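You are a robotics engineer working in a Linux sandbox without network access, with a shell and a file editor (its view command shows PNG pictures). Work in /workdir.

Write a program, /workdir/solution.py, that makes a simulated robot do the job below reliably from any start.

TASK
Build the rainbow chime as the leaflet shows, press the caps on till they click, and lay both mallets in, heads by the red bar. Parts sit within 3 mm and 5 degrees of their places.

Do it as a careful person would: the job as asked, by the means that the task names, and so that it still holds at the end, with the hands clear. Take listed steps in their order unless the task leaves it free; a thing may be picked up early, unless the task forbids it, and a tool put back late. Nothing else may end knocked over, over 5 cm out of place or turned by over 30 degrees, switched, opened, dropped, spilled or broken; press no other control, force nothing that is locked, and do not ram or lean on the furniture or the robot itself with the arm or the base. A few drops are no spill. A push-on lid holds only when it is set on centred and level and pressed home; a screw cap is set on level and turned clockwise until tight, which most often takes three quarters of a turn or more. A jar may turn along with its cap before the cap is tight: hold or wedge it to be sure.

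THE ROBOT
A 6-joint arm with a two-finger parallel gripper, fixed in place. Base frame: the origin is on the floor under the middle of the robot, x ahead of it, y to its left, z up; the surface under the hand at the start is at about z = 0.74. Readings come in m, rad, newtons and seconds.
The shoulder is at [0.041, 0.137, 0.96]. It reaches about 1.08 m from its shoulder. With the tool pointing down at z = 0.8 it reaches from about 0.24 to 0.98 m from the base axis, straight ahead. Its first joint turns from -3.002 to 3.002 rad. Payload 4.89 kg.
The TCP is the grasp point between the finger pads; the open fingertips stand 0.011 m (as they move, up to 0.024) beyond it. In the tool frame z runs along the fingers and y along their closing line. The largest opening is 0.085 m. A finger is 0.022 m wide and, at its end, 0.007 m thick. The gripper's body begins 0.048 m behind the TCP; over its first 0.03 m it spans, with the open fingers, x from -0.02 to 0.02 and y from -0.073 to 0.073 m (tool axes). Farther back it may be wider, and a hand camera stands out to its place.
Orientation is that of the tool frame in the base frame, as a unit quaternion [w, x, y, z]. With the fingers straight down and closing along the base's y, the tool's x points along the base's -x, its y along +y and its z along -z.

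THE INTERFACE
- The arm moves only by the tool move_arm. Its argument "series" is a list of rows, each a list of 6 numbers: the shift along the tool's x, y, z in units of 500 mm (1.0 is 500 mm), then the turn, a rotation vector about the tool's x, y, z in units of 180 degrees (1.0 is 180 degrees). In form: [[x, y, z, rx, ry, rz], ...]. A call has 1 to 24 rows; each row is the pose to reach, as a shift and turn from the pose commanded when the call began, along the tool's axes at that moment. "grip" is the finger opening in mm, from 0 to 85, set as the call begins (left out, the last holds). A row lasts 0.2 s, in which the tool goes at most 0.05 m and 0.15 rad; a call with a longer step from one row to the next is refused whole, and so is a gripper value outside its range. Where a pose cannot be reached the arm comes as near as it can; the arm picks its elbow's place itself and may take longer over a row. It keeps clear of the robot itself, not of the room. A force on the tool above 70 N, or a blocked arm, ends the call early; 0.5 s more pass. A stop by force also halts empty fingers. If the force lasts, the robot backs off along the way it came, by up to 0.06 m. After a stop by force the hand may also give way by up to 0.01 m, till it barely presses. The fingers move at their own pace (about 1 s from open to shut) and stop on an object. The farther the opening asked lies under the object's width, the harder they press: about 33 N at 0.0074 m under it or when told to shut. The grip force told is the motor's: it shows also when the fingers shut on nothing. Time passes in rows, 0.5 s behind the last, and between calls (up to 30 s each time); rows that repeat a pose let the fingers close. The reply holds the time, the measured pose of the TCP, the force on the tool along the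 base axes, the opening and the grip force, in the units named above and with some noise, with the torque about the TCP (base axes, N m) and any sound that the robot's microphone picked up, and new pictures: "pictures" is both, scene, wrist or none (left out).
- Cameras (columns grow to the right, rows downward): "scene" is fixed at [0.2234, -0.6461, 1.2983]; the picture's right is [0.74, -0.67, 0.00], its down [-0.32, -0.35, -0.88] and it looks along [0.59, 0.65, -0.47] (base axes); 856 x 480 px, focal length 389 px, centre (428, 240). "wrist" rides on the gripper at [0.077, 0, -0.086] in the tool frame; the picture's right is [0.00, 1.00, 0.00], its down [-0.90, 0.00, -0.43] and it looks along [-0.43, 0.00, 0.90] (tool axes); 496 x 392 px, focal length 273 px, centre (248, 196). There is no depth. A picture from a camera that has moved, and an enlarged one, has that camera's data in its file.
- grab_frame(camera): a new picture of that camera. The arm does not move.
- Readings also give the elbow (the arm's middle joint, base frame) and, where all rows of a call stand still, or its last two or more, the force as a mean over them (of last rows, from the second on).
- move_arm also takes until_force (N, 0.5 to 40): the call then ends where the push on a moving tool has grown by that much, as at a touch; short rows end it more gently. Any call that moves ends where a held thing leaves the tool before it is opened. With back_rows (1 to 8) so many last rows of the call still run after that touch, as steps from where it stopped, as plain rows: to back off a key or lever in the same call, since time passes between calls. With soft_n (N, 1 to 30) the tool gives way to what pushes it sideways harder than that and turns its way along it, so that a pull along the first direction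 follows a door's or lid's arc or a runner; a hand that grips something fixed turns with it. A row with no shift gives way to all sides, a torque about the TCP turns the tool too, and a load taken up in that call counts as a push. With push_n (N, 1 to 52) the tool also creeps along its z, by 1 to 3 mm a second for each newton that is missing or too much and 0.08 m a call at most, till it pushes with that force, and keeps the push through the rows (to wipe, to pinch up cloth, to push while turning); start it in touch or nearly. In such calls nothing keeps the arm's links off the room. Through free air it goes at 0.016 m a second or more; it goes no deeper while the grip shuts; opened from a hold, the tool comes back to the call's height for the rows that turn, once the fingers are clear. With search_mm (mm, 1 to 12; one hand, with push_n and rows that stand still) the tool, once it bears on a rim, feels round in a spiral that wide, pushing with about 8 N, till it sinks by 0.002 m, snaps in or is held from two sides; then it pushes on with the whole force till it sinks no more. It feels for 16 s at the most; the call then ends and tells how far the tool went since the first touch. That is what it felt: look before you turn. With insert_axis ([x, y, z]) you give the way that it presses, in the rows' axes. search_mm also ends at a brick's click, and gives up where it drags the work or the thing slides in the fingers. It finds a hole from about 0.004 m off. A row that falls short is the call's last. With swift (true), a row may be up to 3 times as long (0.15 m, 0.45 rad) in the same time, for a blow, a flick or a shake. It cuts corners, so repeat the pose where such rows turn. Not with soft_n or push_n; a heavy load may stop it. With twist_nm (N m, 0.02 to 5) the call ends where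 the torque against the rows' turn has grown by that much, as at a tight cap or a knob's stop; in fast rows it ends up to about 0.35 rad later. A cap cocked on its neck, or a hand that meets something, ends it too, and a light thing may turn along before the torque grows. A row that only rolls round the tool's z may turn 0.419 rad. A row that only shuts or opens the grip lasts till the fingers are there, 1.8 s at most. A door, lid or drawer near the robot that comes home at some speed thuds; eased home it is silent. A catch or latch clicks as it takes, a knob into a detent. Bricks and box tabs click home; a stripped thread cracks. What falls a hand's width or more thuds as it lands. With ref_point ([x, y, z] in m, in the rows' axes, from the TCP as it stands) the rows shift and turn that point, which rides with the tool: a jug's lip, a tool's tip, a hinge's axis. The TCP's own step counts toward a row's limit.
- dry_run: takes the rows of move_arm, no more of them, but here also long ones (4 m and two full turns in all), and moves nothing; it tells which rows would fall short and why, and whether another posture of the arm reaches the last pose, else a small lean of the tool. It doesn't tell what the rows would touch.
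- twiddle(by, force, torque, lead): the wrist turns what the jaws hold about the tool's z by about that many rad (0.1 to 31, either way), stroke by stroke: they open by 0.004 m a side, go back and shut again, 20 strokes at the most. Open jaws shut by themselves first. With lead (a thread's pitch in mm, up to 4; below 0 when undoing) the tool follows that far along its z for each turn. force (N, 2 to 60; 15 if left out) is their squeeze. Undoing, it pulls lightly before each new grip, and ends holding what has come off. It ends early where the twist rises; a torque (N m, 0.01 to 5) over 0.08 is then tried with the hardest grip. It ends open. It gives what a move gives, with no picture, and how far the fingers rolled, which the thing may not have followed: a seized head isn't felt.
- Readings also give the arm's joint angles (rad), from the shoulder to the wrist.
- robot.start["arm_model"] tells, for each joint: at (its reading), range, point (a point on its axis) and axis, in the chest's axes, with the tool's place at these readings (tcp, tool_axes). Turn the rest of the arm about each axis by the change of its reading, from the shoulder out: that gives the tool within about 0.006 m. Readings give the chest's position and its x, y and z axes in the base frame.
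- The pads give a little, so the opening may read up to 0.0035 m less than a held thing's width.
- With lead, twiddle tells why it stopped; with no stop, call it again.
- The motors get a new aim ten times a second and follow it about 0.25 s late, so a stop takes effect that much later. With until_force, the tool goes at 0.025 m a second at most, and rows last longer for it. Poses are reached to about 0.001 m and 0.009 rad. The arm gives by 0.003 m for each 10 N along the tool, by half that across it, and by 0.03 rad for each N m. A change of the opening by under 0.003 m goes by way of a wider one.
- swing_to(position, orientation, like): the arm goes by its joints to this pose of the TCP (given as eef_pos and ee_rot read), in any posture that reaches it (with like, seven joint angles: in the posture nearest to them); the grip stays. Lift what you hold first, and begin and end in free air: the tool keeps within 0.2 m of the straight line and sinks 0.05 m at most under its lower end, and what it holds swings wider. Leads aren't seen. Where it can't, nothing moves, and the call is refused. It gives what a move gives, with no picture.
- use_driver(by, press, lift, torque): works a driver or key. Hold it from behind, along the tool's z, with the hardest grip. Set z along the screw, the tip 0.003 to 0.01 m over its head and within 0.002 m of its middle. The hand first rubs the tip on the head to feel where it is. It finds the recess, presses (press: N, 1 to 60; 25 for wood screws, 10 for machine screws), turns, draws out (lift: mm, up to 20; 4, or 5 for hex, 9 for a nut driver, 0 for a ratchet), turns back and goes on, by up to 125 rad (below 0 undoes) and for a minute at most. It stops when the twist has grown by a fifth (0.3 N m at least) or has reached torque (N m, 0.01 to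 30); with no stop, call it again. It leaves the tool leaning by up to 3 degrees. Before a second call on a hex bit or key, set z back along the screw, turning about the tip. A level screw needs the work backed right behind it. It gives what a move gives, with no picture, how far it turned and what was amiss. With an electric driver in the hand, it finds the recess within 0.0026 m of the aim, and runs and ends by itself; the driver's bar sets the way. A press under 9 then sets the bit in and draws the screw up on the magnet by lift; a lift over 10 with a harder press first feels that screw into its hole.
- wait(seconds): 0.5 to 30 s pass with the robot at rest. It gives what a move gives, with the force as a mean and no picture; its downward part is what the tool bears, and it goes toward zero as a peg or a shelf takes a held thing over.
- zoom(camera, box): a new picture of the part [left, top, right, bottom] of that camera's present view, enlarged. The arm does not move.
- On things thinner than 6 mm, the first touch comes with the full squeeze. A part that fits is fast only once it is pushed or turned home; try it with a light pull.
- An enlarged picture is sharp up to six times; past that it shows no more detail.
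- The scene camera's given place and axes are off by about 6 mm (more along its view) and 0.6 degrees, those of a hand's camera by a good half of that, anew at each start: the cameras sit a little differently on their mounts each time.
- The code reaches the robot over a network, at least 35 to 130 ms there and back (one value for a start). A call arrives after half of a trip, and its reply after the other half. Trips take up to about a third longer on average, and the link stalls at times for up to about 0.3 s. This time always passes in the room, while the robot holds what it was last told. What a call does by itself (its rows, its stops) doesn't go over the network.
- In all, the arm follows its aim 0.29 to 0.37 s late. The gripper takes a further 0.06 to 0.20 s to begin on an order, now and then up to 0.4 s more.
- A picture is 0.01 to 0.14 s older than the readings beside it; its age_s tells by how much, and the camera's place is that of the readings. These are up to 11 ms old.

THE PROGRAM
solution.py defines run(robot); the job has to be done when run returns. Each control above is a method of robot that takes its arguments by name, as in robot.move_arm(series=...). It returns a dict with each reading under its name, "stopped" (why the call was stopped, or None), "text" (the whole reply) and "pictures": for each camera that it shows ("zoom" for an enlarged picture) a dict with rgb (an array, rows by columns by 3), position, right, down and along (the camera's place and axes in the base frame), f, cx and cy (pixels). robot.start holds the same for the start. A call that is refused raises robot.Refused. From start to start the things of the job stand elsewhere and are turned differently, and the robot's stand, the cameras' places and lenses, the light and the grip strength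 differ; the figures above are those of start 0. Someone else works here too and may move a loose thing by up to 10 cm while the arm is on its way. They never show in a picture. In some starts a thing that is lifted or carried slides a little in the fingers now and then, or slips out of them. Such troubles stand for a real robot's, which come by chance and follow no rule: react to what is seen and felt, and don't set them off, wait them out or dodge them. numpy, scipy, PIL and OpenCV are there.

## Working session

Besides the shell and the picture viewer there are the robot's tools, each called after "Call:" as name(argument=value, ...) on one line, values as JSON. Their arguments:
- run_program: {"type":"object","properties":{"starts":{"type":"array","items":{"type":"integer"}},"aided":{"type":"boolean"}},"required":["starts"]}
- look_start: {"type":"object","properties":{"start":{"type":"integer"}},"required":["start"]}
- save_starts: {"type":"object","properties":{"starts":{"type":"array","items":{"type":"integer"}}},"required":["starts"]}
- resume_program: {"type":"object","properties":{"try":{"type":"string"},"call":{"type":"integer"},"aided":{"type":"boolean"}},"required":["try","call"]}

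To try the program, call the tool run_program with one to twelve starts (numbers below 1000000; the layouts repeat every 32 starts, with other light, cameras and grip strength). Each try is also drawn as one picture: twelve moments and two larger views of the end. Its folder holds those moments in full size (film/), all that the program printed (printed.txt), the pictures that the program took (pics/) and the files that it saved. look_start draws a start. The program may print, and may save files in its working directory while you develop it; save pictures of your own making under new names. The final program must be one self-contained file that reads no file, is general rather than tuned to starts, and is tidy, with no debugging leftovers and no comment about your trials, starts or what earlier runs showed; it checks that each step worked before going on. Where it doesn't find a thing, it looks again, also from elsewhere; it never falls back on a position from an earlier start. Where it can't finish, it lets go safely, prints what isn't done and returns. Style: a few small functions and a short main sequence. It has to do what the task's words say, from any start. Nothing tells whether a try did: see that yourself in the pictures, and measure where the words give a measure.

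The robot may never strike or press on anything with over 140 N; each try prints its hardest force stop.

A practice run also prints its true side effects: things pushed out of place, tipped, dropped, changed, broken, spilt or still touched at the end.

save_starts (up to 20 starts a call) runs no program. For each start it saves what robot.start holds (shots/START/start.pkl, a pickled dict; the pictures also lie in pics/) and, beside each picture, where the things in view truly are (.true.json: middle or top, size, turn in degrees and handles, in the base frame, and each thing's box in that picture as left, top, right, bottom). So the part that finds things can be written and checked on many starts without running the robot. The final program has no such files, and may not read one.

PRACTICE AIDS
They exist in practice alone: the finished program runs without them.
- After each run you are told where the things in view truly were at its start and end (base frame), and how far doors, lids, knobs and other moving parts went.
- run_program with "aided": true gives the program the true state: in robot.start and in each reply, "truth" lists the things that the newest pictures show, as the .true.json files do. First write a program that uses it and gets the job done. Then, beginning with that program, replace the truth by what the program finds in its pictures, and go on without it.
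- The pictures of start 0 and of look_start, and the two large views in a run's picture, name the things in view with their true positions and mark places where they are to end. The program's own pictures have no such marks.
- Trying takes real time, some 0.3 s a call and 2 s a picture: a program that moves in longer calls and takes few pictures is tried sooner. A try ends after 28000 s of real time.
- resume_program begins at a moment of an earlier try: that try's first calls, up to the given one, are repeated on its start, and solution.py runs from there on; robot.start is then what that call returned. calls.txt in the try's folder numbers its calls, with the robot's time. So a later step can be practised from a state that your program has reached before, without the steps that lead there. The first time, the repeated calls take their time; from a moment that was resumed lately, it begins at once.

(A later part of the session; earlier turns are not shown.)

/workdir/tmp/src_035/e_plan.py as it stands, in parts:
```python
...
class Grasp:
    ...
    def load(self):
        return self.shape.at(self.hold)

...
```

```bash
cd /workdir; cat src/g_job.py
```

```text
# ---------------------------------------------------------------- planning how to handle a part

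def clutter(bench, shape, frame, view):
    """Points over whatever was felt round the part, or is seen there and is neither the chime nor bare table.

    Round a part on a rest, what is white is taken for that rest, which is no higher than the part.
    """
    height = lowest(frame, shape.solids) - bench.table
    level = bench.table + np.clip(height + shape.size[2] / 2, 8, 24)
    grid = floor_grid(np.r_[frame[:2, 3], level], 140, 4).reshape(-1, 3)
    pixels, own = view.project(grid), cv2.dilate(view.cover(shape.at(frame)), np.ones((9, 9), np.uint8))
    filled = (likeness(view, GREY) < .4) & (own == 0) & (view.hidden(bench.screens(0)) == 0)
    is_rest = bench.is_on_rest(shape, frame) & (sample(likeness(view, SHADED_WHITE), pixels) > .3)
    grid[:, 2] = bench.table + np.where(is_rest, height + 3, max(18, shape.stand + shape.size[2]))
    return np.vstack([grid[sample(np.uint8(filled), pixels) > 0], *bench.bumps])


def walls(points, shape, frame):
    """Those of the points that stand higher than the part's underside."""
    return points[points[:, 2] > lowest(frame, shape.solids) + 4.5]


def seat(bench, grasp, place, obstacles, margin):
    """The handiest turn in which the hand can set the part at its place: (cost, turn), or None."""
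    options = []
    for turn in grasp.shape.turns:
        tool = bench.base @ place.frame @ turn @ inv(grasp.hold)
        if reachable(raised(tool, grasp.shape.entry + 8)):
            options.append((awkwardness(tool) + (grasp.shape is STRIP) * 20 * abs(turn[2, 1]), tool, turn))
    for cost, tool, turn in sorted(options, key=lambda option: option[0]):
        if bench.is_free(tool, grasp.hand(7), obstacles, margin):
            return cost, turn


def plan(bench, shape, frame, around, place, chance):
    """The best grasp that works where the part lies and at its place or, without a place, on the table; or None."""
    obstacles, beside = bench.obstacles(), walls(around, shape, frame)
    best, least = None, 3 * chance + (50 if place else 150)
    for grasp in grasps(shape, frame, chance):
        if grasp.cost > least:
            break
        tool, hand = frame @ inv(grasp.hold), grasp.hand(PLAY)
        cost = grasp.cost + awkwardness(tool) + (8 * grasp.is_blind if place else stance(grasp)[0])
        if cost < least and reachable(raised(tool, 20)) and bench.is_free(tool, hand, obstacles, .5):
            cramped = np.clip(8 - min(clearances(tool, hand, around)), 0, 12) ** 2 / 15
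            cost += cramped if min(clearances(tool, hand, beside)) > 1.5 else np.inf
            if place and cost < least:
                cost += (seat(bench, grasp, place, obstacles, 1) or [np.inf])[0]
            if cost < least:
                best, least = grasp, cost
    note("plan", shape.name, bool(place), *([show(frame @ inv(best.hold) @ DOWN), best.jaw, round(best.cost, 1), round(least, 1)] if best else []))  #D
    return best


def parking(bench, grasp):
    """The tool pose that sets the held part down on the roomiest bare spot beside the base."""
    grid = floor_grid(bench.centre, 480, 8)
    bare = from_above(bench.views, [likeness(view, GREY) for view in bench.views], grid, bench.screens(0)) > .5
    filled = np.vstack([grid[~bare] + Z * 5, grid[~bare] + Z * 25, bench.obstacles()])
    room = np.minimum(8 * cv2.distanceTransform(np.uint8(bare), cv2.DIST_L2, 3), 70)
    merit = room - abs(norm(grid[..., :2], axis=-1) - 650) / 6 - norm(grid - bench.centre, axis=-1) / 12
    merit[(abs(apply(inv(bench.site), grid)[..., :2]) > (200, 420)).any(-1)] = -np.inf
    spots = grid[::4, ::4].reshape(-1, 3)[np.argsort(-merit[::4, ::4].ravel())[:12]]
    upright, solids = stance(grasp)[1], grasp.hand(2 * PLAY) + grasp.load
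    return max((pose(point) @ spin(Z, yaw) @ upright for point in spots for yaw in range(0, 360, 20)),
               key=lambda tool: min(25, *clearances(tool, solids, filled)) - awkwardness(tool) + 99 * reachable(tool))


def way_out(bench, shape, frame, around):
    """The level shift that gives most room and reach to grip the part, short of other things and the table's edge."""
    beside = walls(np.vstack([bench.obstacles(), around]), shape, frame) * (1, 1, 0) + Z * frame[2, 3]
    shifts, grips = np.vstack([circle(0, 0, 0, length, 48) for length in (20, 35, 60, 100)]), [0]
    if shape in BARS + [STRIP, MALLET] and bench.is_on_rest(shape, frame):
        axes = frame[:3, :2 if shape in BARS else 1].T * (1, 1, 0)    # a stick pushed sideways takes the rest along
        shifts = np.vstack([length * axes for length in (40, -40, 70, -70, 100, -100)])
        grips = grips if shape in BARS else either_way(shape.size[0] / 4)
    to_edge = min(-190 - apply(inv(bench.site), frame[:3, 3])[0], -5)

    def merit(shift):
        gaps = [min(clearances(pose(shift * share) @ frame, shape.solids, beside)) for share in np.linspace(0, 1, 9)]
        room = max(norm(beside - apply(frame, X * grip) - shift, axis=1).min(initial=50) for grip in grips)
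        stretch = max(norm(frame[:3, 3] + shift - SHOULDER) - 960, 0)
        return room + 10 * min(min(gaps) - min(gaps[0], 5), 0) - stretch / 2 - norm(shift) / 15

    return max(shifts, key=lambda shift: merit(shift) - 999 * (shift @ bench.site[:3, 0] < to_edge))


# ---------------------------------------------------------------- handling a part

def take(bench, grasp, frame, views):
    """Grip the part and lift it. False if it was not there, is not held or is caught on something."""
    arm, shape, tool = bench.arm, grasp.shape, frame @ inv(grasp.hold)
    if not (bench.travel(tool @ BACK, grasp.width + PLAY) and arm.creep(tool @ BACK, 10, 25)):
        return False
    near, screens = arm.picture(apply(frame, shape.corners)), bench.screens_of(shape, frame)
    again, support = fit(shape, near, frame, (2, 2, .3, .5, .5, 2), 12, screens)
    both, agreed = fit_all(shape, views + [near], again, (2, 2, 3, .3, .3, 2), 3, screens)
    note("pregrasp", gap(frame, again)[:3], round(support, 2), gap(frame, both) / np.repeat([1, DEG], 3), round(agreed, 2))  #D
    tool = (both if agreed > .8 * support and norm(gap(again, both)[:3]) < 4 else again) @ inv(grasp.hold)
    tool = raised(tool, max(bench.table + .7 - lowest(tool, grasp.hand(PLAY)), 0))
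    if support < .33 or min(clearances(tool, grasp.hand(PLAY), bench.obstacles())) < -1.5:
        return False
    arm.move(tool @ BACK)
    arm.settle(tool @ BACK, 0)
    if arm.creep(tool, 10, 20):
        arm.settle(tool, 0)
    elif gap(arm.tool, tool)[2] < 3.5:
        arm.move(arm.tool @ pose(-Z), stride=2)
    else:
        note("blocked on the way down", gap(tool, arm.tool)[:3])  #D
        bench.bumps += [apply(arm.tool, pad.mean(0) + 15 * Z) for pad in fingers(arm.opening)[::5]]
        arm.move(tool @ BACK)
        return False
    arm.grip(0)
    bench.grasp, grasp.hold = grasp, pose(gap(arm.tool, tool)[:3] * (1, 0, 1)) @ grasp.hold
    note("gripped", round(arm.opening, 1), arm.squeeze, gap(tool, arm.tool)[:3], arm.force)  #D
    tool = arm.aim
    if arm.holding and -3.5 < arm.opening - grasp.width < 1.6:
        if arm.creep(raised(tool, max(20, shape.entry + 5)), 8, 25) and arm.force[2] > -4:
            return True
        if arm.holding:
            arm.move(tool, stride=5)
    let_go(arm, grasp.width + PLAY, arm.aim @ BACK)
    return False


def measure(arm, grasp):
    """Update the part's pose in the fingers from a picture. False if it is not seen there."""
    shape, axes, slide = grasp.shape, arm.tool[:3, :3], .4 if grasp.is_blind else 6
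    if not arm.holding:
        return False
    view = arm.picture(apply(arm.tool @ grasp.hold, shape.corners))
    closing = grasp.hold[:3, :3] @ grasp.jaw
    square = nudged(grasp.hold, np.r_[0, 0, 0, np.cross(closing, Y * np.sign(closing[1]))])
    fits = [fit(shape, view, arm.tool @ hold, (slide / 4, .6, 1, 1.5, 1.5, .5), 5, axes=axes)
            for hold in [square] + [grasp.hold] * int(abs(closing[1]) < .999)]
    frame, support = best_of(fits)
    if support < .65:
        view = arm.picture(apply(arm.tool @ grasp.hold, shape.corners * 1.5))
        slid = fit(shape, view, frame, (slide, .6, 4, 2, 10, .5), 60, axes=axes, enough=.65)
        note("wide hold", round(support, 2), round(slid[1], 2))  #D
        frame, support = slid if slid[1] > support + .06 else (frame, support)
    note("hold", gap(pose(), inv(arm.tool) @ frame @ inv(grasp.hold))[3:] / DEG, (inv(arm.tool) @ frame - grasp.hold)[:3, 3], [round(f[1], 2) for f in fits], round(support, 2), round(arm.opening, 1))  #D
    if support > .3:
        grasp.hold = inv(arm.tool) @ frame
    return support > .3


def insert(arm, shape, tool):
    """Lower the held part from over its seat. True if it went all the way down and, if it is a cap, clicked."""
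    def short():
        return arm.tool[2, 3] - tool[2, 3]

    arm.move(raised(tool, shape.entry + 2), stride=1.5)
    arm.settle(raised(tool, shape.entry + 2), shape.size[0] / 2)
    note("entry", gap(raised(tool, shape.entry + 2), arm.tool) / np.repeat([1, DEG], 3))  #D
    arm.heard = ""
    arm.creep(raised(tool, -4), 6, 5)
    note("sunk", arm.tool[:3, 3] - tool[:3, 3], arm.force, arm.heard)  #D
    if short() > 4.5:
        arm.feel()
        note("felt", arm.tool[:3, 3] - tool[:3, 3], arm.force, arm.heard)  #D
    if shape is not CAP:
        return arm.holding and short() < (4 if shape is MALLET else 2.5)
    for force in (14, 24):
        if short() < 4.5 and "snap" not in arm.heard:
            arm.creep(raised(tool, -force * .7), force, 4)
            note("pressed", arm.tool[:3, 3] - tool[:3, 3], arm.force, arm.heard)  #D
    return "snap" in arm.heard


def put(bench, grasp, place):
    """Carry the held part to its place, seat it and let go. False if that failed."""
    arm, entry = bench.arm, grasp.shape.entry

    def tool(height=0):
        return raised(bench.base @ place.frame @ found[1] @ inv(grasp.hold), height)

    for attempt in range(4):
        found = seat(bench, grasp, place, bench.obstacles(), -1)
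        if not (found and arm.holding and bench.travel(tool(entry + 12))):
            return False
        frame, support = fit_base(bench, arm.picture(), (1, 1, .1, .02, .02, .2), 12)
        note("base check", gap(bench.base, frame) / np.repeat([1, DEG], 3), round(support, 2))  #D
        if support > .4 and norm((frame - bench.base) @ place.frame[:, 3]) < 1.5:
            bench.base = frame
        elif attempt < (2 if support < .4 else 1):
            follow_base(bench)
            continue
        if not (arm.creep(tool(entry + 9), 8, 25) and measure(arm, grasp)):
            return False
        if bench.is_free(tool(), grasp.hand(7), bench.obstacles(), -1.5):
            if insert(arm, grasp.shape, tool()):
                let_go(arm, grasp.width + 7, raised(arm.aim, 35))
                return True
            arm.move(raised(arm.aim, entry + 8), stride=5)
            follow_base(bench)
    return False


def let_go(arm, opening, away):
    arm.grip(min(opening, 85))
    arm.move(away, stride=12)


def park(bench, grasp):
    """Set the held part down on the table, as upright as the hand can, to take it anew."""
    arm, tool = bench.arm, parking(bench, grasp)
    note("park", show(tool @ DOWN), "part", show(tool @ grasp.hold), round(tilt(tool @ grasp.hold)))  #D
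    bench.travel(tool)
    if arm.holding and arm.creep(raised(tool, 8), 6, 25):
        arm.creep(raised(tool, -2), 3, 8)
    note("parked", arm.tool[:3, 3] - tool[:3, 3], arm.force)  #D
    let_go(arm, arm.opening + 2 * PLAY, arm.aim @ BACK)


def drag(bench, shape, frame, shift):
    """Press the shut fingers on a part that cannot be gripped where it lies, and slide it. False if out of reach."""
    arm, obstacles = bench.arm, bench.obstacles()
    top = np.r_[frame[:2, 3], apply(frame, shape.corners)[:, 2].max() + 1]
    tools = [pose(top) @ spin(Z, yaw) @ DOWN @ spin(Y, lean) @ pose((11 * np.sign(lean), 0, -fingertip(0)))
             for yaw in range(0, 360, 15) for lean in either_way(15, 30, 45)]
    for tool in sorted(tools, key=awkwardness):
        if all(bench.is_free(end, fingers(0) + BODY, obstacles, 0) for end in (tool, pose(shift) @ tool)):
            note("drag", shape.name, show(tool @ DOWN), shift)  #D
            if bench.travel(tool, 0) and arm.creep(raised(tool, 10), 6, 25):
                arm.creep(raised(tool, -12), 3, 6)
                arm.follow(in_steps([arm.aim, arm.aim, pose(shift) @ arm.aim], 3), push_n=5)
                note("dragged", arm.tool[:3, 3] - tool[:3, 3], arm.force)  #D
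            arm.move(raised(arm.aim, 30), stride=12)
            return True
    return False


def rake(bench, shape, frame):
    """Sweep a part that lies out of reach toward the robot with a mallet's stick, and lay the mallet aside."""
    arm, obstacles, found = bench.arm, bench.obstacles(), find(bench, MALLET, leads(bench, MALLET))
    if not found:
        return
    mallet, wide, nears = found
    heading, floor = bearing(frame[:, 3]), max(lowest(frame, shape.solids), bench.table)
    for slant in np.copysign(1, heading - bearing(bench.centre)) * np.array([-45, 45, -30, 30]):
        stick = pose(np.r_[frame[:2, 3], floor + 7.5]) @ spin(Z, heading + slant)
        inward = stick[:3, 1] * np.sign(slant)
        behind = min(apply(frame, shape.corners) @ inward) - frame[:3, 3] @ inward - 12
        start, end = [pose(inward * (behind + way)) @ stick @ spin(Y, 4) @ pose(-85 * X) for way in (0, 100)]
        place = Place(MALLET, inv(bench.base) @ start)
        is_clear = all(min(clearances(at, MALLET.solids, obstacles)) > 3 for at in (start, end))
        if grasp := is_clear and plan(bench, MALLET, mallet, clutter(bench, MALLET, mallet, wide), place, 0):
            tool = start @ seat(bench, grasp, place, obstacles, 1)[1] @ inv(grasp.hold)
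            note("rake", slant, show(tool @ DOWN))  #D
            if take(bench, grasp, mallet, nears) and bench.travel(tool) and arm.creep(raised(tool, 20), 5, 25):
                arm.creep(tool, 3, 8)
                arm.creep(pose(inward * 100) @ arm.aim, 6, 25)
                note("raked", arm.tool[:3, 3] - tool[:3, 3], arm.force)  #D
            if arm.holding:
                park(bench, grasp)
            return


# ---------------------------------------------------------------- the job

def dig_out(bench, lost):
    """Yields where a cap lies once it is got out from under the bars, if one has fallen there."""
    point = fallen_cap(bench, lost)
    if point is None:
        return
    for bar_place, cap_place in zip(*STEPS[1:3]):
        if cap_place not in bench.done and abs(bar_place.frame[0, 3] - point[0]) < 45:
            bench.done.remove(bar_place)
            fetch(bench, bar_place.shape, [apply(bench.base, bar_place.frame[:3, 3])])
            bench.survey()
    aside = fetch(bench, CAP, [apply(bench.base, point)])
    build(bench, STEPS[1])
    yield aside


def fetch(bench, shape, first, place=None):
    """Fetch a part, looking first at the given points, and build it in or, without a place, lay it aside.

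    One that lies badly is put right first. Gives the point where a part was laid aside.
    """
    arm, bench.bumps = bench.arm, []
    for attempt in range(14):
        fallen = dig_out(bench, first[0]) if attempt and place and shape is CAP else ()
        found = find(bench, shape, itertools.chain(first, fallen, leads(bench, shape)))
        if not found:
            raise Unfinished(f"no loose {shape.name} was found")
        frame, wide, nears = found
        around = clutter(bench, shape, frame, wide)
        direct = place and tilt(frame) < 35 and plan(bench, shape, frame, around, place, attempt)
        grasp = direct or plan(bench, shape, frame, around, None, attempt)
        if not grasp:
            bench.bumps, is_far = [], norm(frame[:3, 3] - SHOULDER) > 1000
            if not drag(bench, shape, frame, way_out(bench, shape, frame, around)) and is_far:
                rake(bench, shape, frame)
                first = [frame[:3, 3]]
                continue
        elif take(bench, grasp, frame, nears) and direct and measure(arm, grasp) and put(bench, grasp, place):
            return bench.done.append(place)
        note("TROUBLE", shape.name, arm.opening, show(arm.tool @ DOWN))  #D
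        if was_held := arm.holding:
            park(bench, grasp)
        first = [np.r_[(arm.tool @ inv(BACK))[:2, 3], bench.table + 10], bench.centre]
        if was_held and not place:
            return first[0]
    raise Unfinished(f"the {shape.name} would not go in")


def in_order(bench, step):
    """The step's empty places.

    Bars are taken from near to far, which leaves room for the hand to lean out to the last ones. Caps go on farthest
    from their heap first, so that none is carried over capped bars.
    """
    empty = [place for place in step if place not in bench.done]
    if step[0].shape in BARS:
        return sorted(empty, key=lambda place: norm(surveyed(bench, place.shape)[:1]))
    heap = surveyed(bench, CAP)[:len(empty)] if step[0].shape is CAP else []
    return sorted(empty, key=lambda place: -sum(norm(apply(bench.base, place.frame[:3, 3]) - cap) for cap in heap))


def build(bench, step):
    """Fill the places of one step of the leaflet, then check them all and redo those that are amiss."""
    if bench.done:
        bench.survey()
    for redo in (False, True, True):
        for place in in_order(bench, step):
            if place not in bench.done:
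                fetch(bench, place.shape, [apply(bench.base, place.frame[:3, 3])] * redo, place)
        follow_base(bench)
        amiss = [place for place in step if not is_seated(bench, place)]
        bench.done = [place for place in bench.done if place not in amiss]
        if not amiss:
            return
    raise Unfinished(f"the {amiss[0].shape.name} does not stay in its place")


def run(robot):
    bench = Bench(Arm(robot))
    try:
        get_bearings(bench)
        for step in STEPS:
            build(bench, step)
    except (Unfinished, robot.Refused) as reason:
        if bench.arm.holding:
            park(bench, bench.grasp)
        left = [place.shape.name for step in STEPS for place in step if place not in bench.done]
        print(f"Stopped: {reason}. Not built in: {', '.join(left)}.")
    bench.travel(bench.arm.aim)
```

```bash
cd /workdir/dev; cat > tol.py <<'E'
import numpy as np
# base; strips x2; bars x7; cradles x2; mallets x2; caps x2  (x, y, turn) as reported at the end
D={
22:[(.619,-.382,39),(.574,-.325,36),(.615,-.377,41),(.496,-.43,129),(.529,-.404,129),(.561,-.378,129),(.594,-.351,129),(.627,-.324,129),(.66,-.299,129),(.693,-.272,129),(.716,-.399,39),(.615,-.481,39),(.649,-.432,39),(.671,-.457,39),(.539,-.35,0),(.506,-.375,0)],
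23:[(.803,.013,-84),(.875,.021,-86),(.809,.013,-81),(.829,.143,-174),(.833,.1,-174),(.838,.058,-174),(.843,.017,-174),(.846,-.024,-174),(.851,-.066,-174),(.856,-.109,-174),(.722,.069,97),(.736,-.061,96),(.745,.013,-84),(.711,.009,-84),(.881,-.063,0),(.884,-.105,0)],
24:[(.88,.13,-87),(.954,.133,-90),(.886,.13,-85),(.914,.257,-177),(.915,.216,-178),(.918,.173,-178),(.92,.132,-177),(.922,.09,3),(.924,.047,-177),(.925,.006,-177),(.803,.192,93),(.809,.062,93),(.822,.135,-87),(.789,.133,-87),(.953,.175,0),(.953,.007,0)],
25:[(.763,.176,-86),(.836,.181,91),(.769,.176,-84),(.795,.305,-176),(.797,.263,-176),(.801,.22,-176),(.802,.179,-176),(.806,.138,-176),(.808,.096,-176),(.81,.054,-176),(.685,.237,-86),(.693,.107,-86),(.705,.179,-87),(.671,.178,-86),(.838,.097,0),(.839,.055,0)],
26:[(.815,.023,-87),(.888,.026,-90),(.821,.023,-85),(.849,.15,-177),(.85,.108,-177),(.853,.066,-177),(.854,.024,-178),(.857,-.018,-178),(.859,-.059,-177),(.861,-.101,-177),(.744,-.046,93),(.738,.084,-87),(.757,.027,-87),(.725,.025,-87),(.889,-.1,0),(.889,-.058,0)],
27:[(.731,.126,-96),(.804,.118,81),(.737,.126,86),(.784,.247,174),(.78,.205,173),(.776,.163,173),(.771,.121,173),(.766,.08,173),(.761,.038,173),(.756,-.004,174),(.651,.069,-96),(.665,.199,84),(.675,.139,-96),(.642,.144,-96),(.804,.118,0),(.791,.035,0)],
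28:[(.581,-.41,-133),(.634,-.461,-136),(.586,-.415,-131),(.697,-.345,137),(.668,-.377,137),(.638,-.407,137),(.609,-.437,137),(.582,-.468,137),(.553,-.498,137),(.524,-.529,137),(.482,-.406,-133),(.572,-.312,47),(.544,-.367,-133),(.52,-.343,-133),(.574,-.519,0),(.604,-.49,0)],
29:[(.829,.091,-99),(.901,.08,79),(.836,.091,84),(.888,.21,171),(.881,.168,171),(.874,.126,171),(.869,.085,171),(.862,.044,171),(.856,.002,171),(.85,-.04,171),(.746,.038,81),(.767,.167,81),(.773,.107,-99),(.74,.111,-99),(.894,.038,0),(.877,-.044,0)],
30:[(.823,.169,81),(.816,.17,83),(.75,.18,78),(.763,.051,171),(.769,.093,171),(.776,.133,171),(.783,.175,171),(.79,.217,171),(.796,.258,171),(.803,.3,171),(.886,.093,81),(.906,.221,81),(.877,.152,81),(.911,.148,81),(.742,.139,0),(.725,.057,0)],
31:[(.726,.013,-103),(.797,-.003,75),(.732,.012,-101),(.793,.126,167),(.784,.086,167),(.774,.045,167),(.765,.004,167),(.755,-.037,167),(.746,-.078,167),(.737,-.119,167),(.668,.093,-103),(.639,-.033,77),(.673,.034,-103),(.639,.041,-103),(.786,-.044,0),(.775,-.084,0)]}
P={'strip':[(0,33.6,-2.5),(0,-33.6,2.5)],'bar':[(42*n,0,90) for n in range(-3,4)],'cradle':[(u,-114.1,90) for u in(-65,65)],'mallet':[(-7.5,v,0) for v in(-97,-131)],'cap':[(42*n,33.6-1.8333*n,0) for n in range(-3,4)]}
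kinds=['strip']*2+['bar']*7+['cradle']*2+['mallet']*2+['cap']*2
for s,r in D.items():
    r=np.array(r,float); r[:,:2]*=1000
    bars=r[3:10,:2]; d=np.polyfit(np.arange(7),bars,1)[0]; a=np.arctan2(d[1],d[0])
    R=np.array([[np.cos(a),np.sin(a)],[-np.sin(a),np.cos(a)]])
    w={};m=[]
    for k,p in zip(kinds,r[1:]):
        q=R@(p[:2]-r[0,:2])-(0,40)
        t=min(P[k],key=lambda t:np.hypot(*(q-t[:2])))
        per=360 if k=='mallet' else 180
        e=(np.hypot(*(q-t[:2])),0 if k=='cap' else abs((p[2]-r[0,2]-t[2]+per/2)%per-per/2))
        w[k]=np.maximum(w.get(k,(0,0)),e)
        if k=='mallet': m.append(q.round(1))
    print(s,' '.join(f'{k} {v[0]:.1f}mm/{v[1]:.1f}°' for k,v in w.items()),*m)
E
python tol.py
```

```text
22 strip 1.2mm/0.5° bar 1.0mm/0.0° cradle 0.6mm/90.0° mallet 1.1mm/0.0° cap 1.1mm/0.0° [ -7.9 -97.8] [  -6.4 -131. ]
23 strip 1.2mm/0.5° bar 1.3mm/0.0° cradle 1.5mm/90.0° mallet 1.9mm/0.0° cap 0.5mm/0.0° [ -6.2 -97.7] [  -5.8 -131.9]
24 strip 0.7mm/0.5° bar 1.0mm/1.0° cradle 0.5mm/90.0° mallet 0.7mm/0.0° cap 1.0mm/0.0° [ -7.7 -97.7] [  -7.3 -130.8]
25 strip 0.7mm/0.5° bar 1.5mm/0.0° cradle 0.7mm/90.0° mallet 1.2mm/1.0° cap 0.6mm/0.0° [ -6.6 -97.7] [  -7.7 -131.7]
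26 strip 0.8mm/0.5° bar 1.4mm/1.0° cradle 0.5mm/90.0° mallet 1.6mm/0.0° cap 0.6mm/0.0° [ -6.9 -97.7] [  -6.4 -129.8]
27 strip 0.8mm/0.5° bar 0.9mm/1.0° cradle 1.2mm/90.0° mallet 0.9mm/0.0° cap 0.3mm/0.0° [ -6.6 -97.1] [  -7.9 -130.5]
28 strip 0.8mm/0.5° bar 1.2mm/0.0° cradle 0.7mm/90.0° mallet 1.7mm/0.0° cap 0.5mm/0.0° [ -5.9 -96.4] [  -7.  -130.3]
29 strip 1.2mm/0.5° bar 1.0mm/0.0° cradle 1.7mm/90.0° mallet 1.0mm/0.0° cap 0.8mm/0.0° [ -7.4 -97.8] [  -6.5 -131. ]
30 strip 0.8mm/0.5° bar 1.2mm/0.0° cradle 0.6mm/90.0° mallet 1.2mm/0.0° cap 0.6mm/0.0° [ -8.1 -96. ] [  -6.7 -130.2]
31 strip 0.9mm/0.5° bar 0.9mm/0.0° cradle 0.8mm/90.0° mallet 1.3mm/0.0° cap 0.6mm/0.0° [ -8.6 -96.4] [  -7.8 -131.1]
```

```bash
cd /workdir; python - <<'E'
import glob,collections
for d in sorted(glob.glob('runs/03[67]_start*')):
    L=[l.split() for l in open(d+'/calls.txt')]
    c=collections.Counter(l[3] for l in L)
    print(d,dict(c),len(glob.glob(d+'/pics/*.png')+glob.glob(d+'/pics/*.jpg')))
E
ls runs/037_start27/pics | head; ls runs/037_start27/film; cat runs/037_start27/pics/$(ls runs/037_start27/pics | grep json | sed -n 30p); cat dev/mont.py; grep -n -i -E "start [0-9]|trial|debug|#D|note\(|open\(|pickle|truth" solution.py
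```

```text
runs/036_start22 {'move_arm': 465, 'grab_frame': 156, 'zoom': 104} 262
runs/036_start23 {'move_arm': 497, 'grab_frame': 149, 'zoom': 105} 256
runs/036_start24 {'move_arm': 538, 'grab_frame': 159, 'zoom': 121} 282
runs/036_start25 {'move_arm': 493, 'grab_frame': 144, 'zoom': 100} 246
runs/036_start26 {'move_arm': 497, 'grab_frame': 149, 'zoom': 111} 262
runs/037_start27 {'move_arm': 486, 'grab_frame': 142, 'zoom': 106} 250
runs/037_start28 {'move_arm': 462, 'grab_frame': 152, 'zoom': 105} 259
runs/037_start29 {'move_arm': 461, 'grab_frame': 140, 'zoom': 117} 259
runs/037_start30 {'move_arm': 448, 'grab_frame': 145, 'zoom': 112} 259
runs/037_start31 {'move_arm': 475, 'grab_frame': 147, 'zoom': 111} 260
000_scene.json
000_scene.png
000_wrist.json
000_wrist.png
002_wrist.json
002_wrist.png
005_wrist.json
005_wrist.png
007_wrist.json
007_wrist.png
00_0s.png
01_36s.png
02_72s.png
03_106s.png
04_152s.png
05_219s.png
06_340s.png
07_474s.png
08_615s.png
09_721s.png
10_844s.png
11_980s.png
{"position": [0.6284, -0.143, 1.1496], "right": [0.224, 0.9746, -0.0028], "down": [0.8812, -0.2014, 0.4275], "along": [0.4161, -0.0982, -0.904], "f": 273.2, "cx": 248.0, "cy": 196.0, "age_s": 0.038}import sys
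from PIL import Image, ImageDraw
def mont(files,out,cols=3,size=(496,392)):
    rows=(len(files)+cols-1)//cols
    W=Image.new('RGB',(cols*size[0],rows*size[1]))
    for i,f in enumerate(files):
        im=Image.open(f).convert('RGB'); 
        s=min(size[0]/im.width,size[1]/im.height); im=im.resize((int(im.width*s),int(im.height*s)),Image.LANCZOS)
        ImageDraw.Draw(im).text((2,2),f.split('/')[-1],fill=(255,255,0))
        W.paste(im,(i%cols*size[0],i//cols*size[1]))
    W.save(out)
if __name__=='__main__':
    import glob,os
    d=glob.glob('/workdir/runs/'+sys.argv[1]+'*')[0]
    cols=int(os.environ.get('C',3)); sc=float(os.environ.get('S',1))
    fs=[]
    for n in sys.argv[2:]:
        if '-' in n:
            a,b=map(int,n.split('-')); ns=range(a,b+1)
            for k in ns: fs+=sorted(glob.glob(f'{d}/pics/{k:03d}_*.png'))
        else:
            k=n.rstrip('swz'); suf=n[len(k):]
            fs+=sorted(glob.glob(f'{d}/pics/{int(k):03d}_{suf}*.png'))
    mont(fs,os.environ.get('O','/workdir/tmp/m.png'),min(cols,len(fs)),(int(496*sc),int(392*sc)))
```

```bash
cd /workdir; python - <<'E'
import json,glob
f=sorted(glob.glob('shots/*/pics/*scene*.true.json'))[0]
t=json.load(open(f))
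t=t if isinstance(t,list) else t.get('things',t)
for x in t:
    if 'cradle' in json.dumps(x): print(x)
E
cd dev; cat > thumbs.py <<'E'
import sys,glob,cv2,numpy as np
d=glob.glob(f'/workdir/runs/{sys.argv[1]}*')[0]
ims=[]
for f in sorted(glob.glob(d+'/pics/*zoom*.png')):
    im=cv2.resize(cv2.imread(f),(112,90),interpolation=cv2.INTER_AREA); cv2.putText(im,f.split('/')[-1][:3],(1,10),0,.38,(0,255,255),1); ims.append(im)
while len(ims)%14: ims.append(ims[0]*0)
cv2.imwrite(sys.argv[2],np.vstack([np.hstack(ims[i:i+14]) for i in range(0,len(ims),14)]))
E
python thumbs.py 036_start24 ../tmp/t24.png; python thumbs.py 036_start25 ../tmp/t25.png
```

```text
{'name': 'mallet cradle', 'centre': [0.63, -0.289, 0.754], 'size': [0.014, 0.064, 0.028], 'yaw': 133.0, 'tilt': 0, 'foot_top_z': [0.74, 0.767], 'box': [455, 343, 463, 380]}
{'name': 'mallet cradle', 'centre': [0.924, -0.261, 0.754], 'size': [0.014, 0.064, 0.028], 'yaw': -45.0, 'tilt': 0, 'foot_top_z': [0.74, 0.767], 'box': [531, 279, 544, 305]}
```

View /workdir/tmp/t24.png

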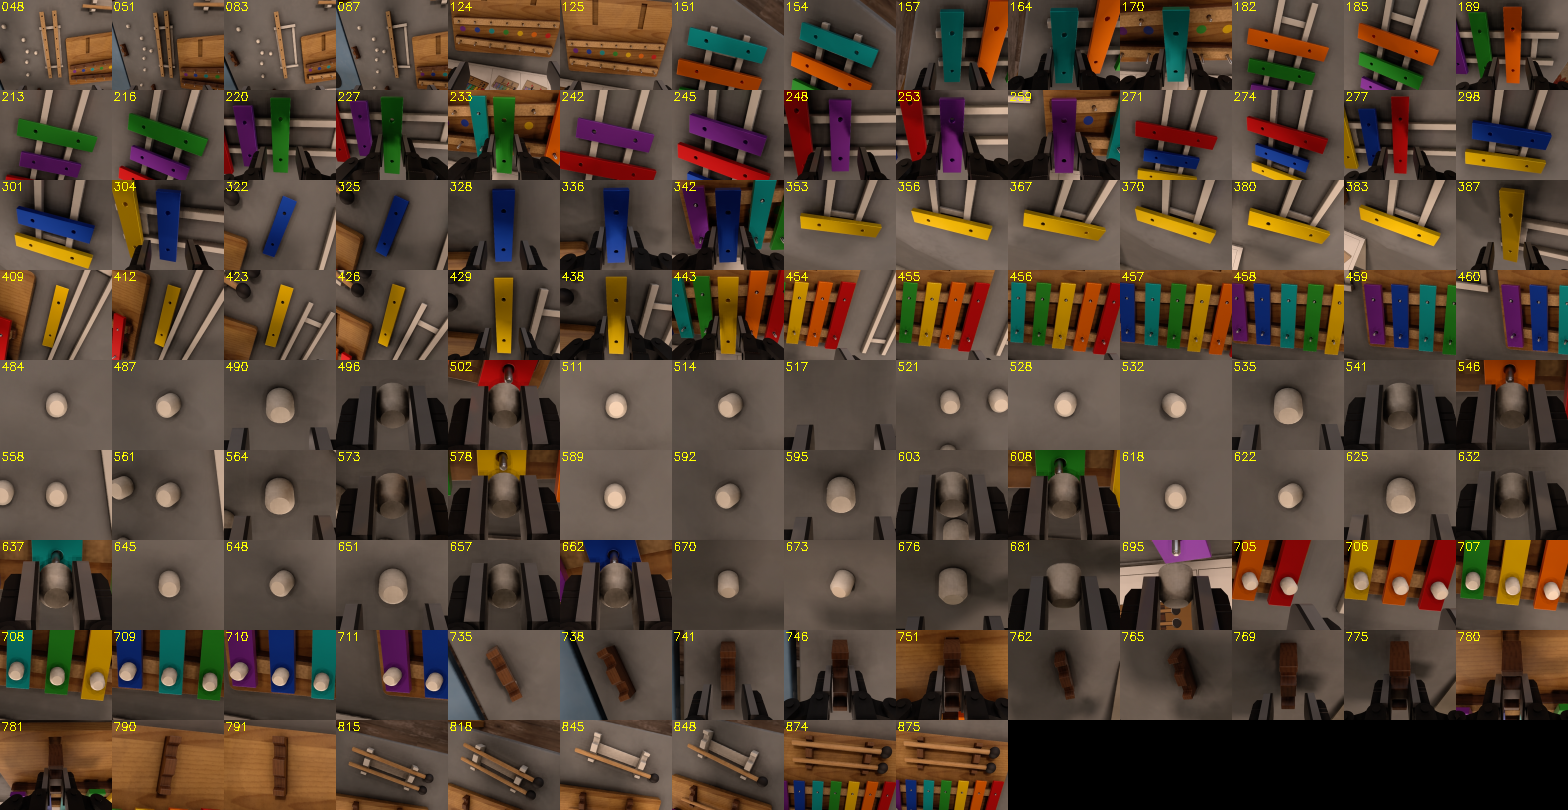

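View /workdir/tmp/t25.png

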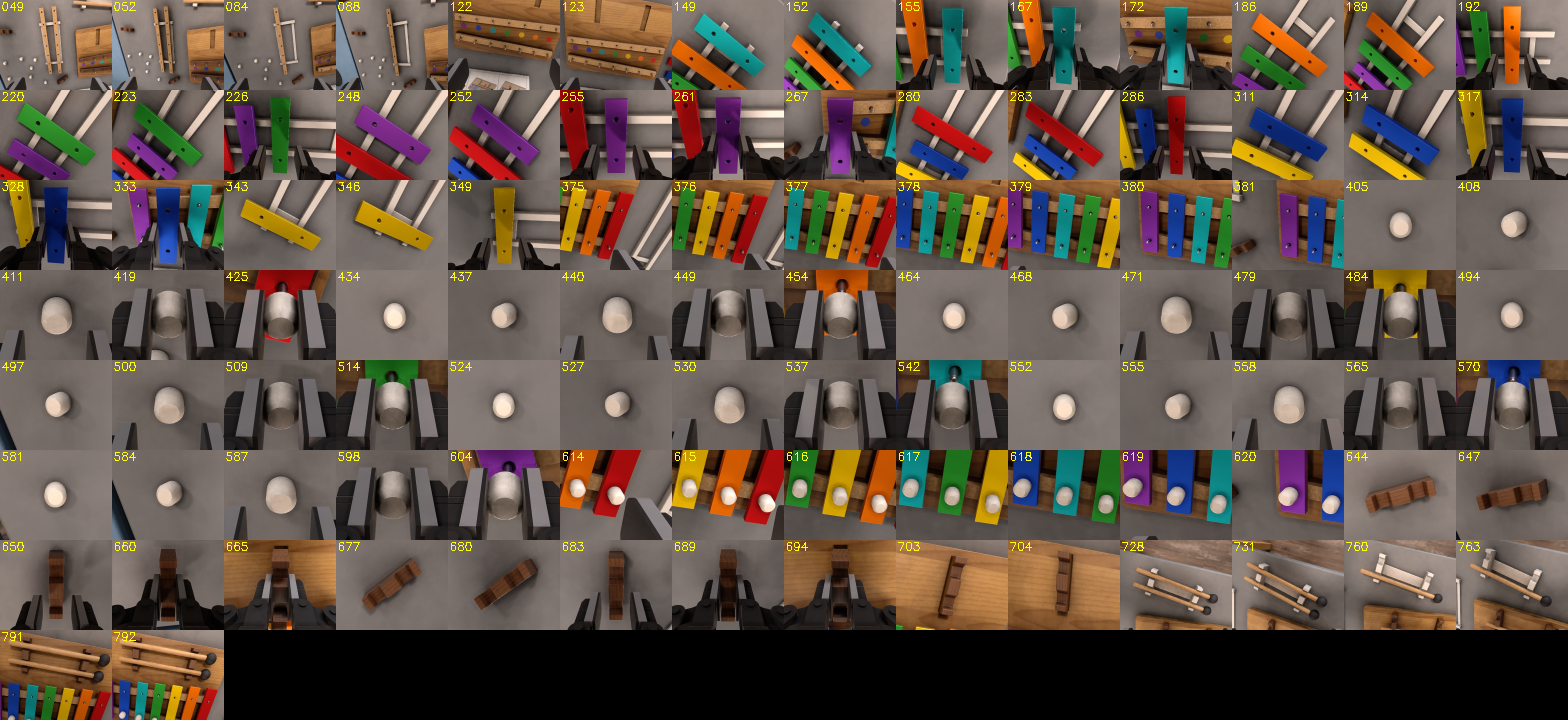

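```bash
cd /workdir/dev; for s in 22 23 26; do python thumbs.py 036_start$s ../tmp/t$s.png; done; for s in 27 28 29 30 31; do python thumbs.py 037_start$s ../tmp/t$s.png; done
```

```text
(no output)
```

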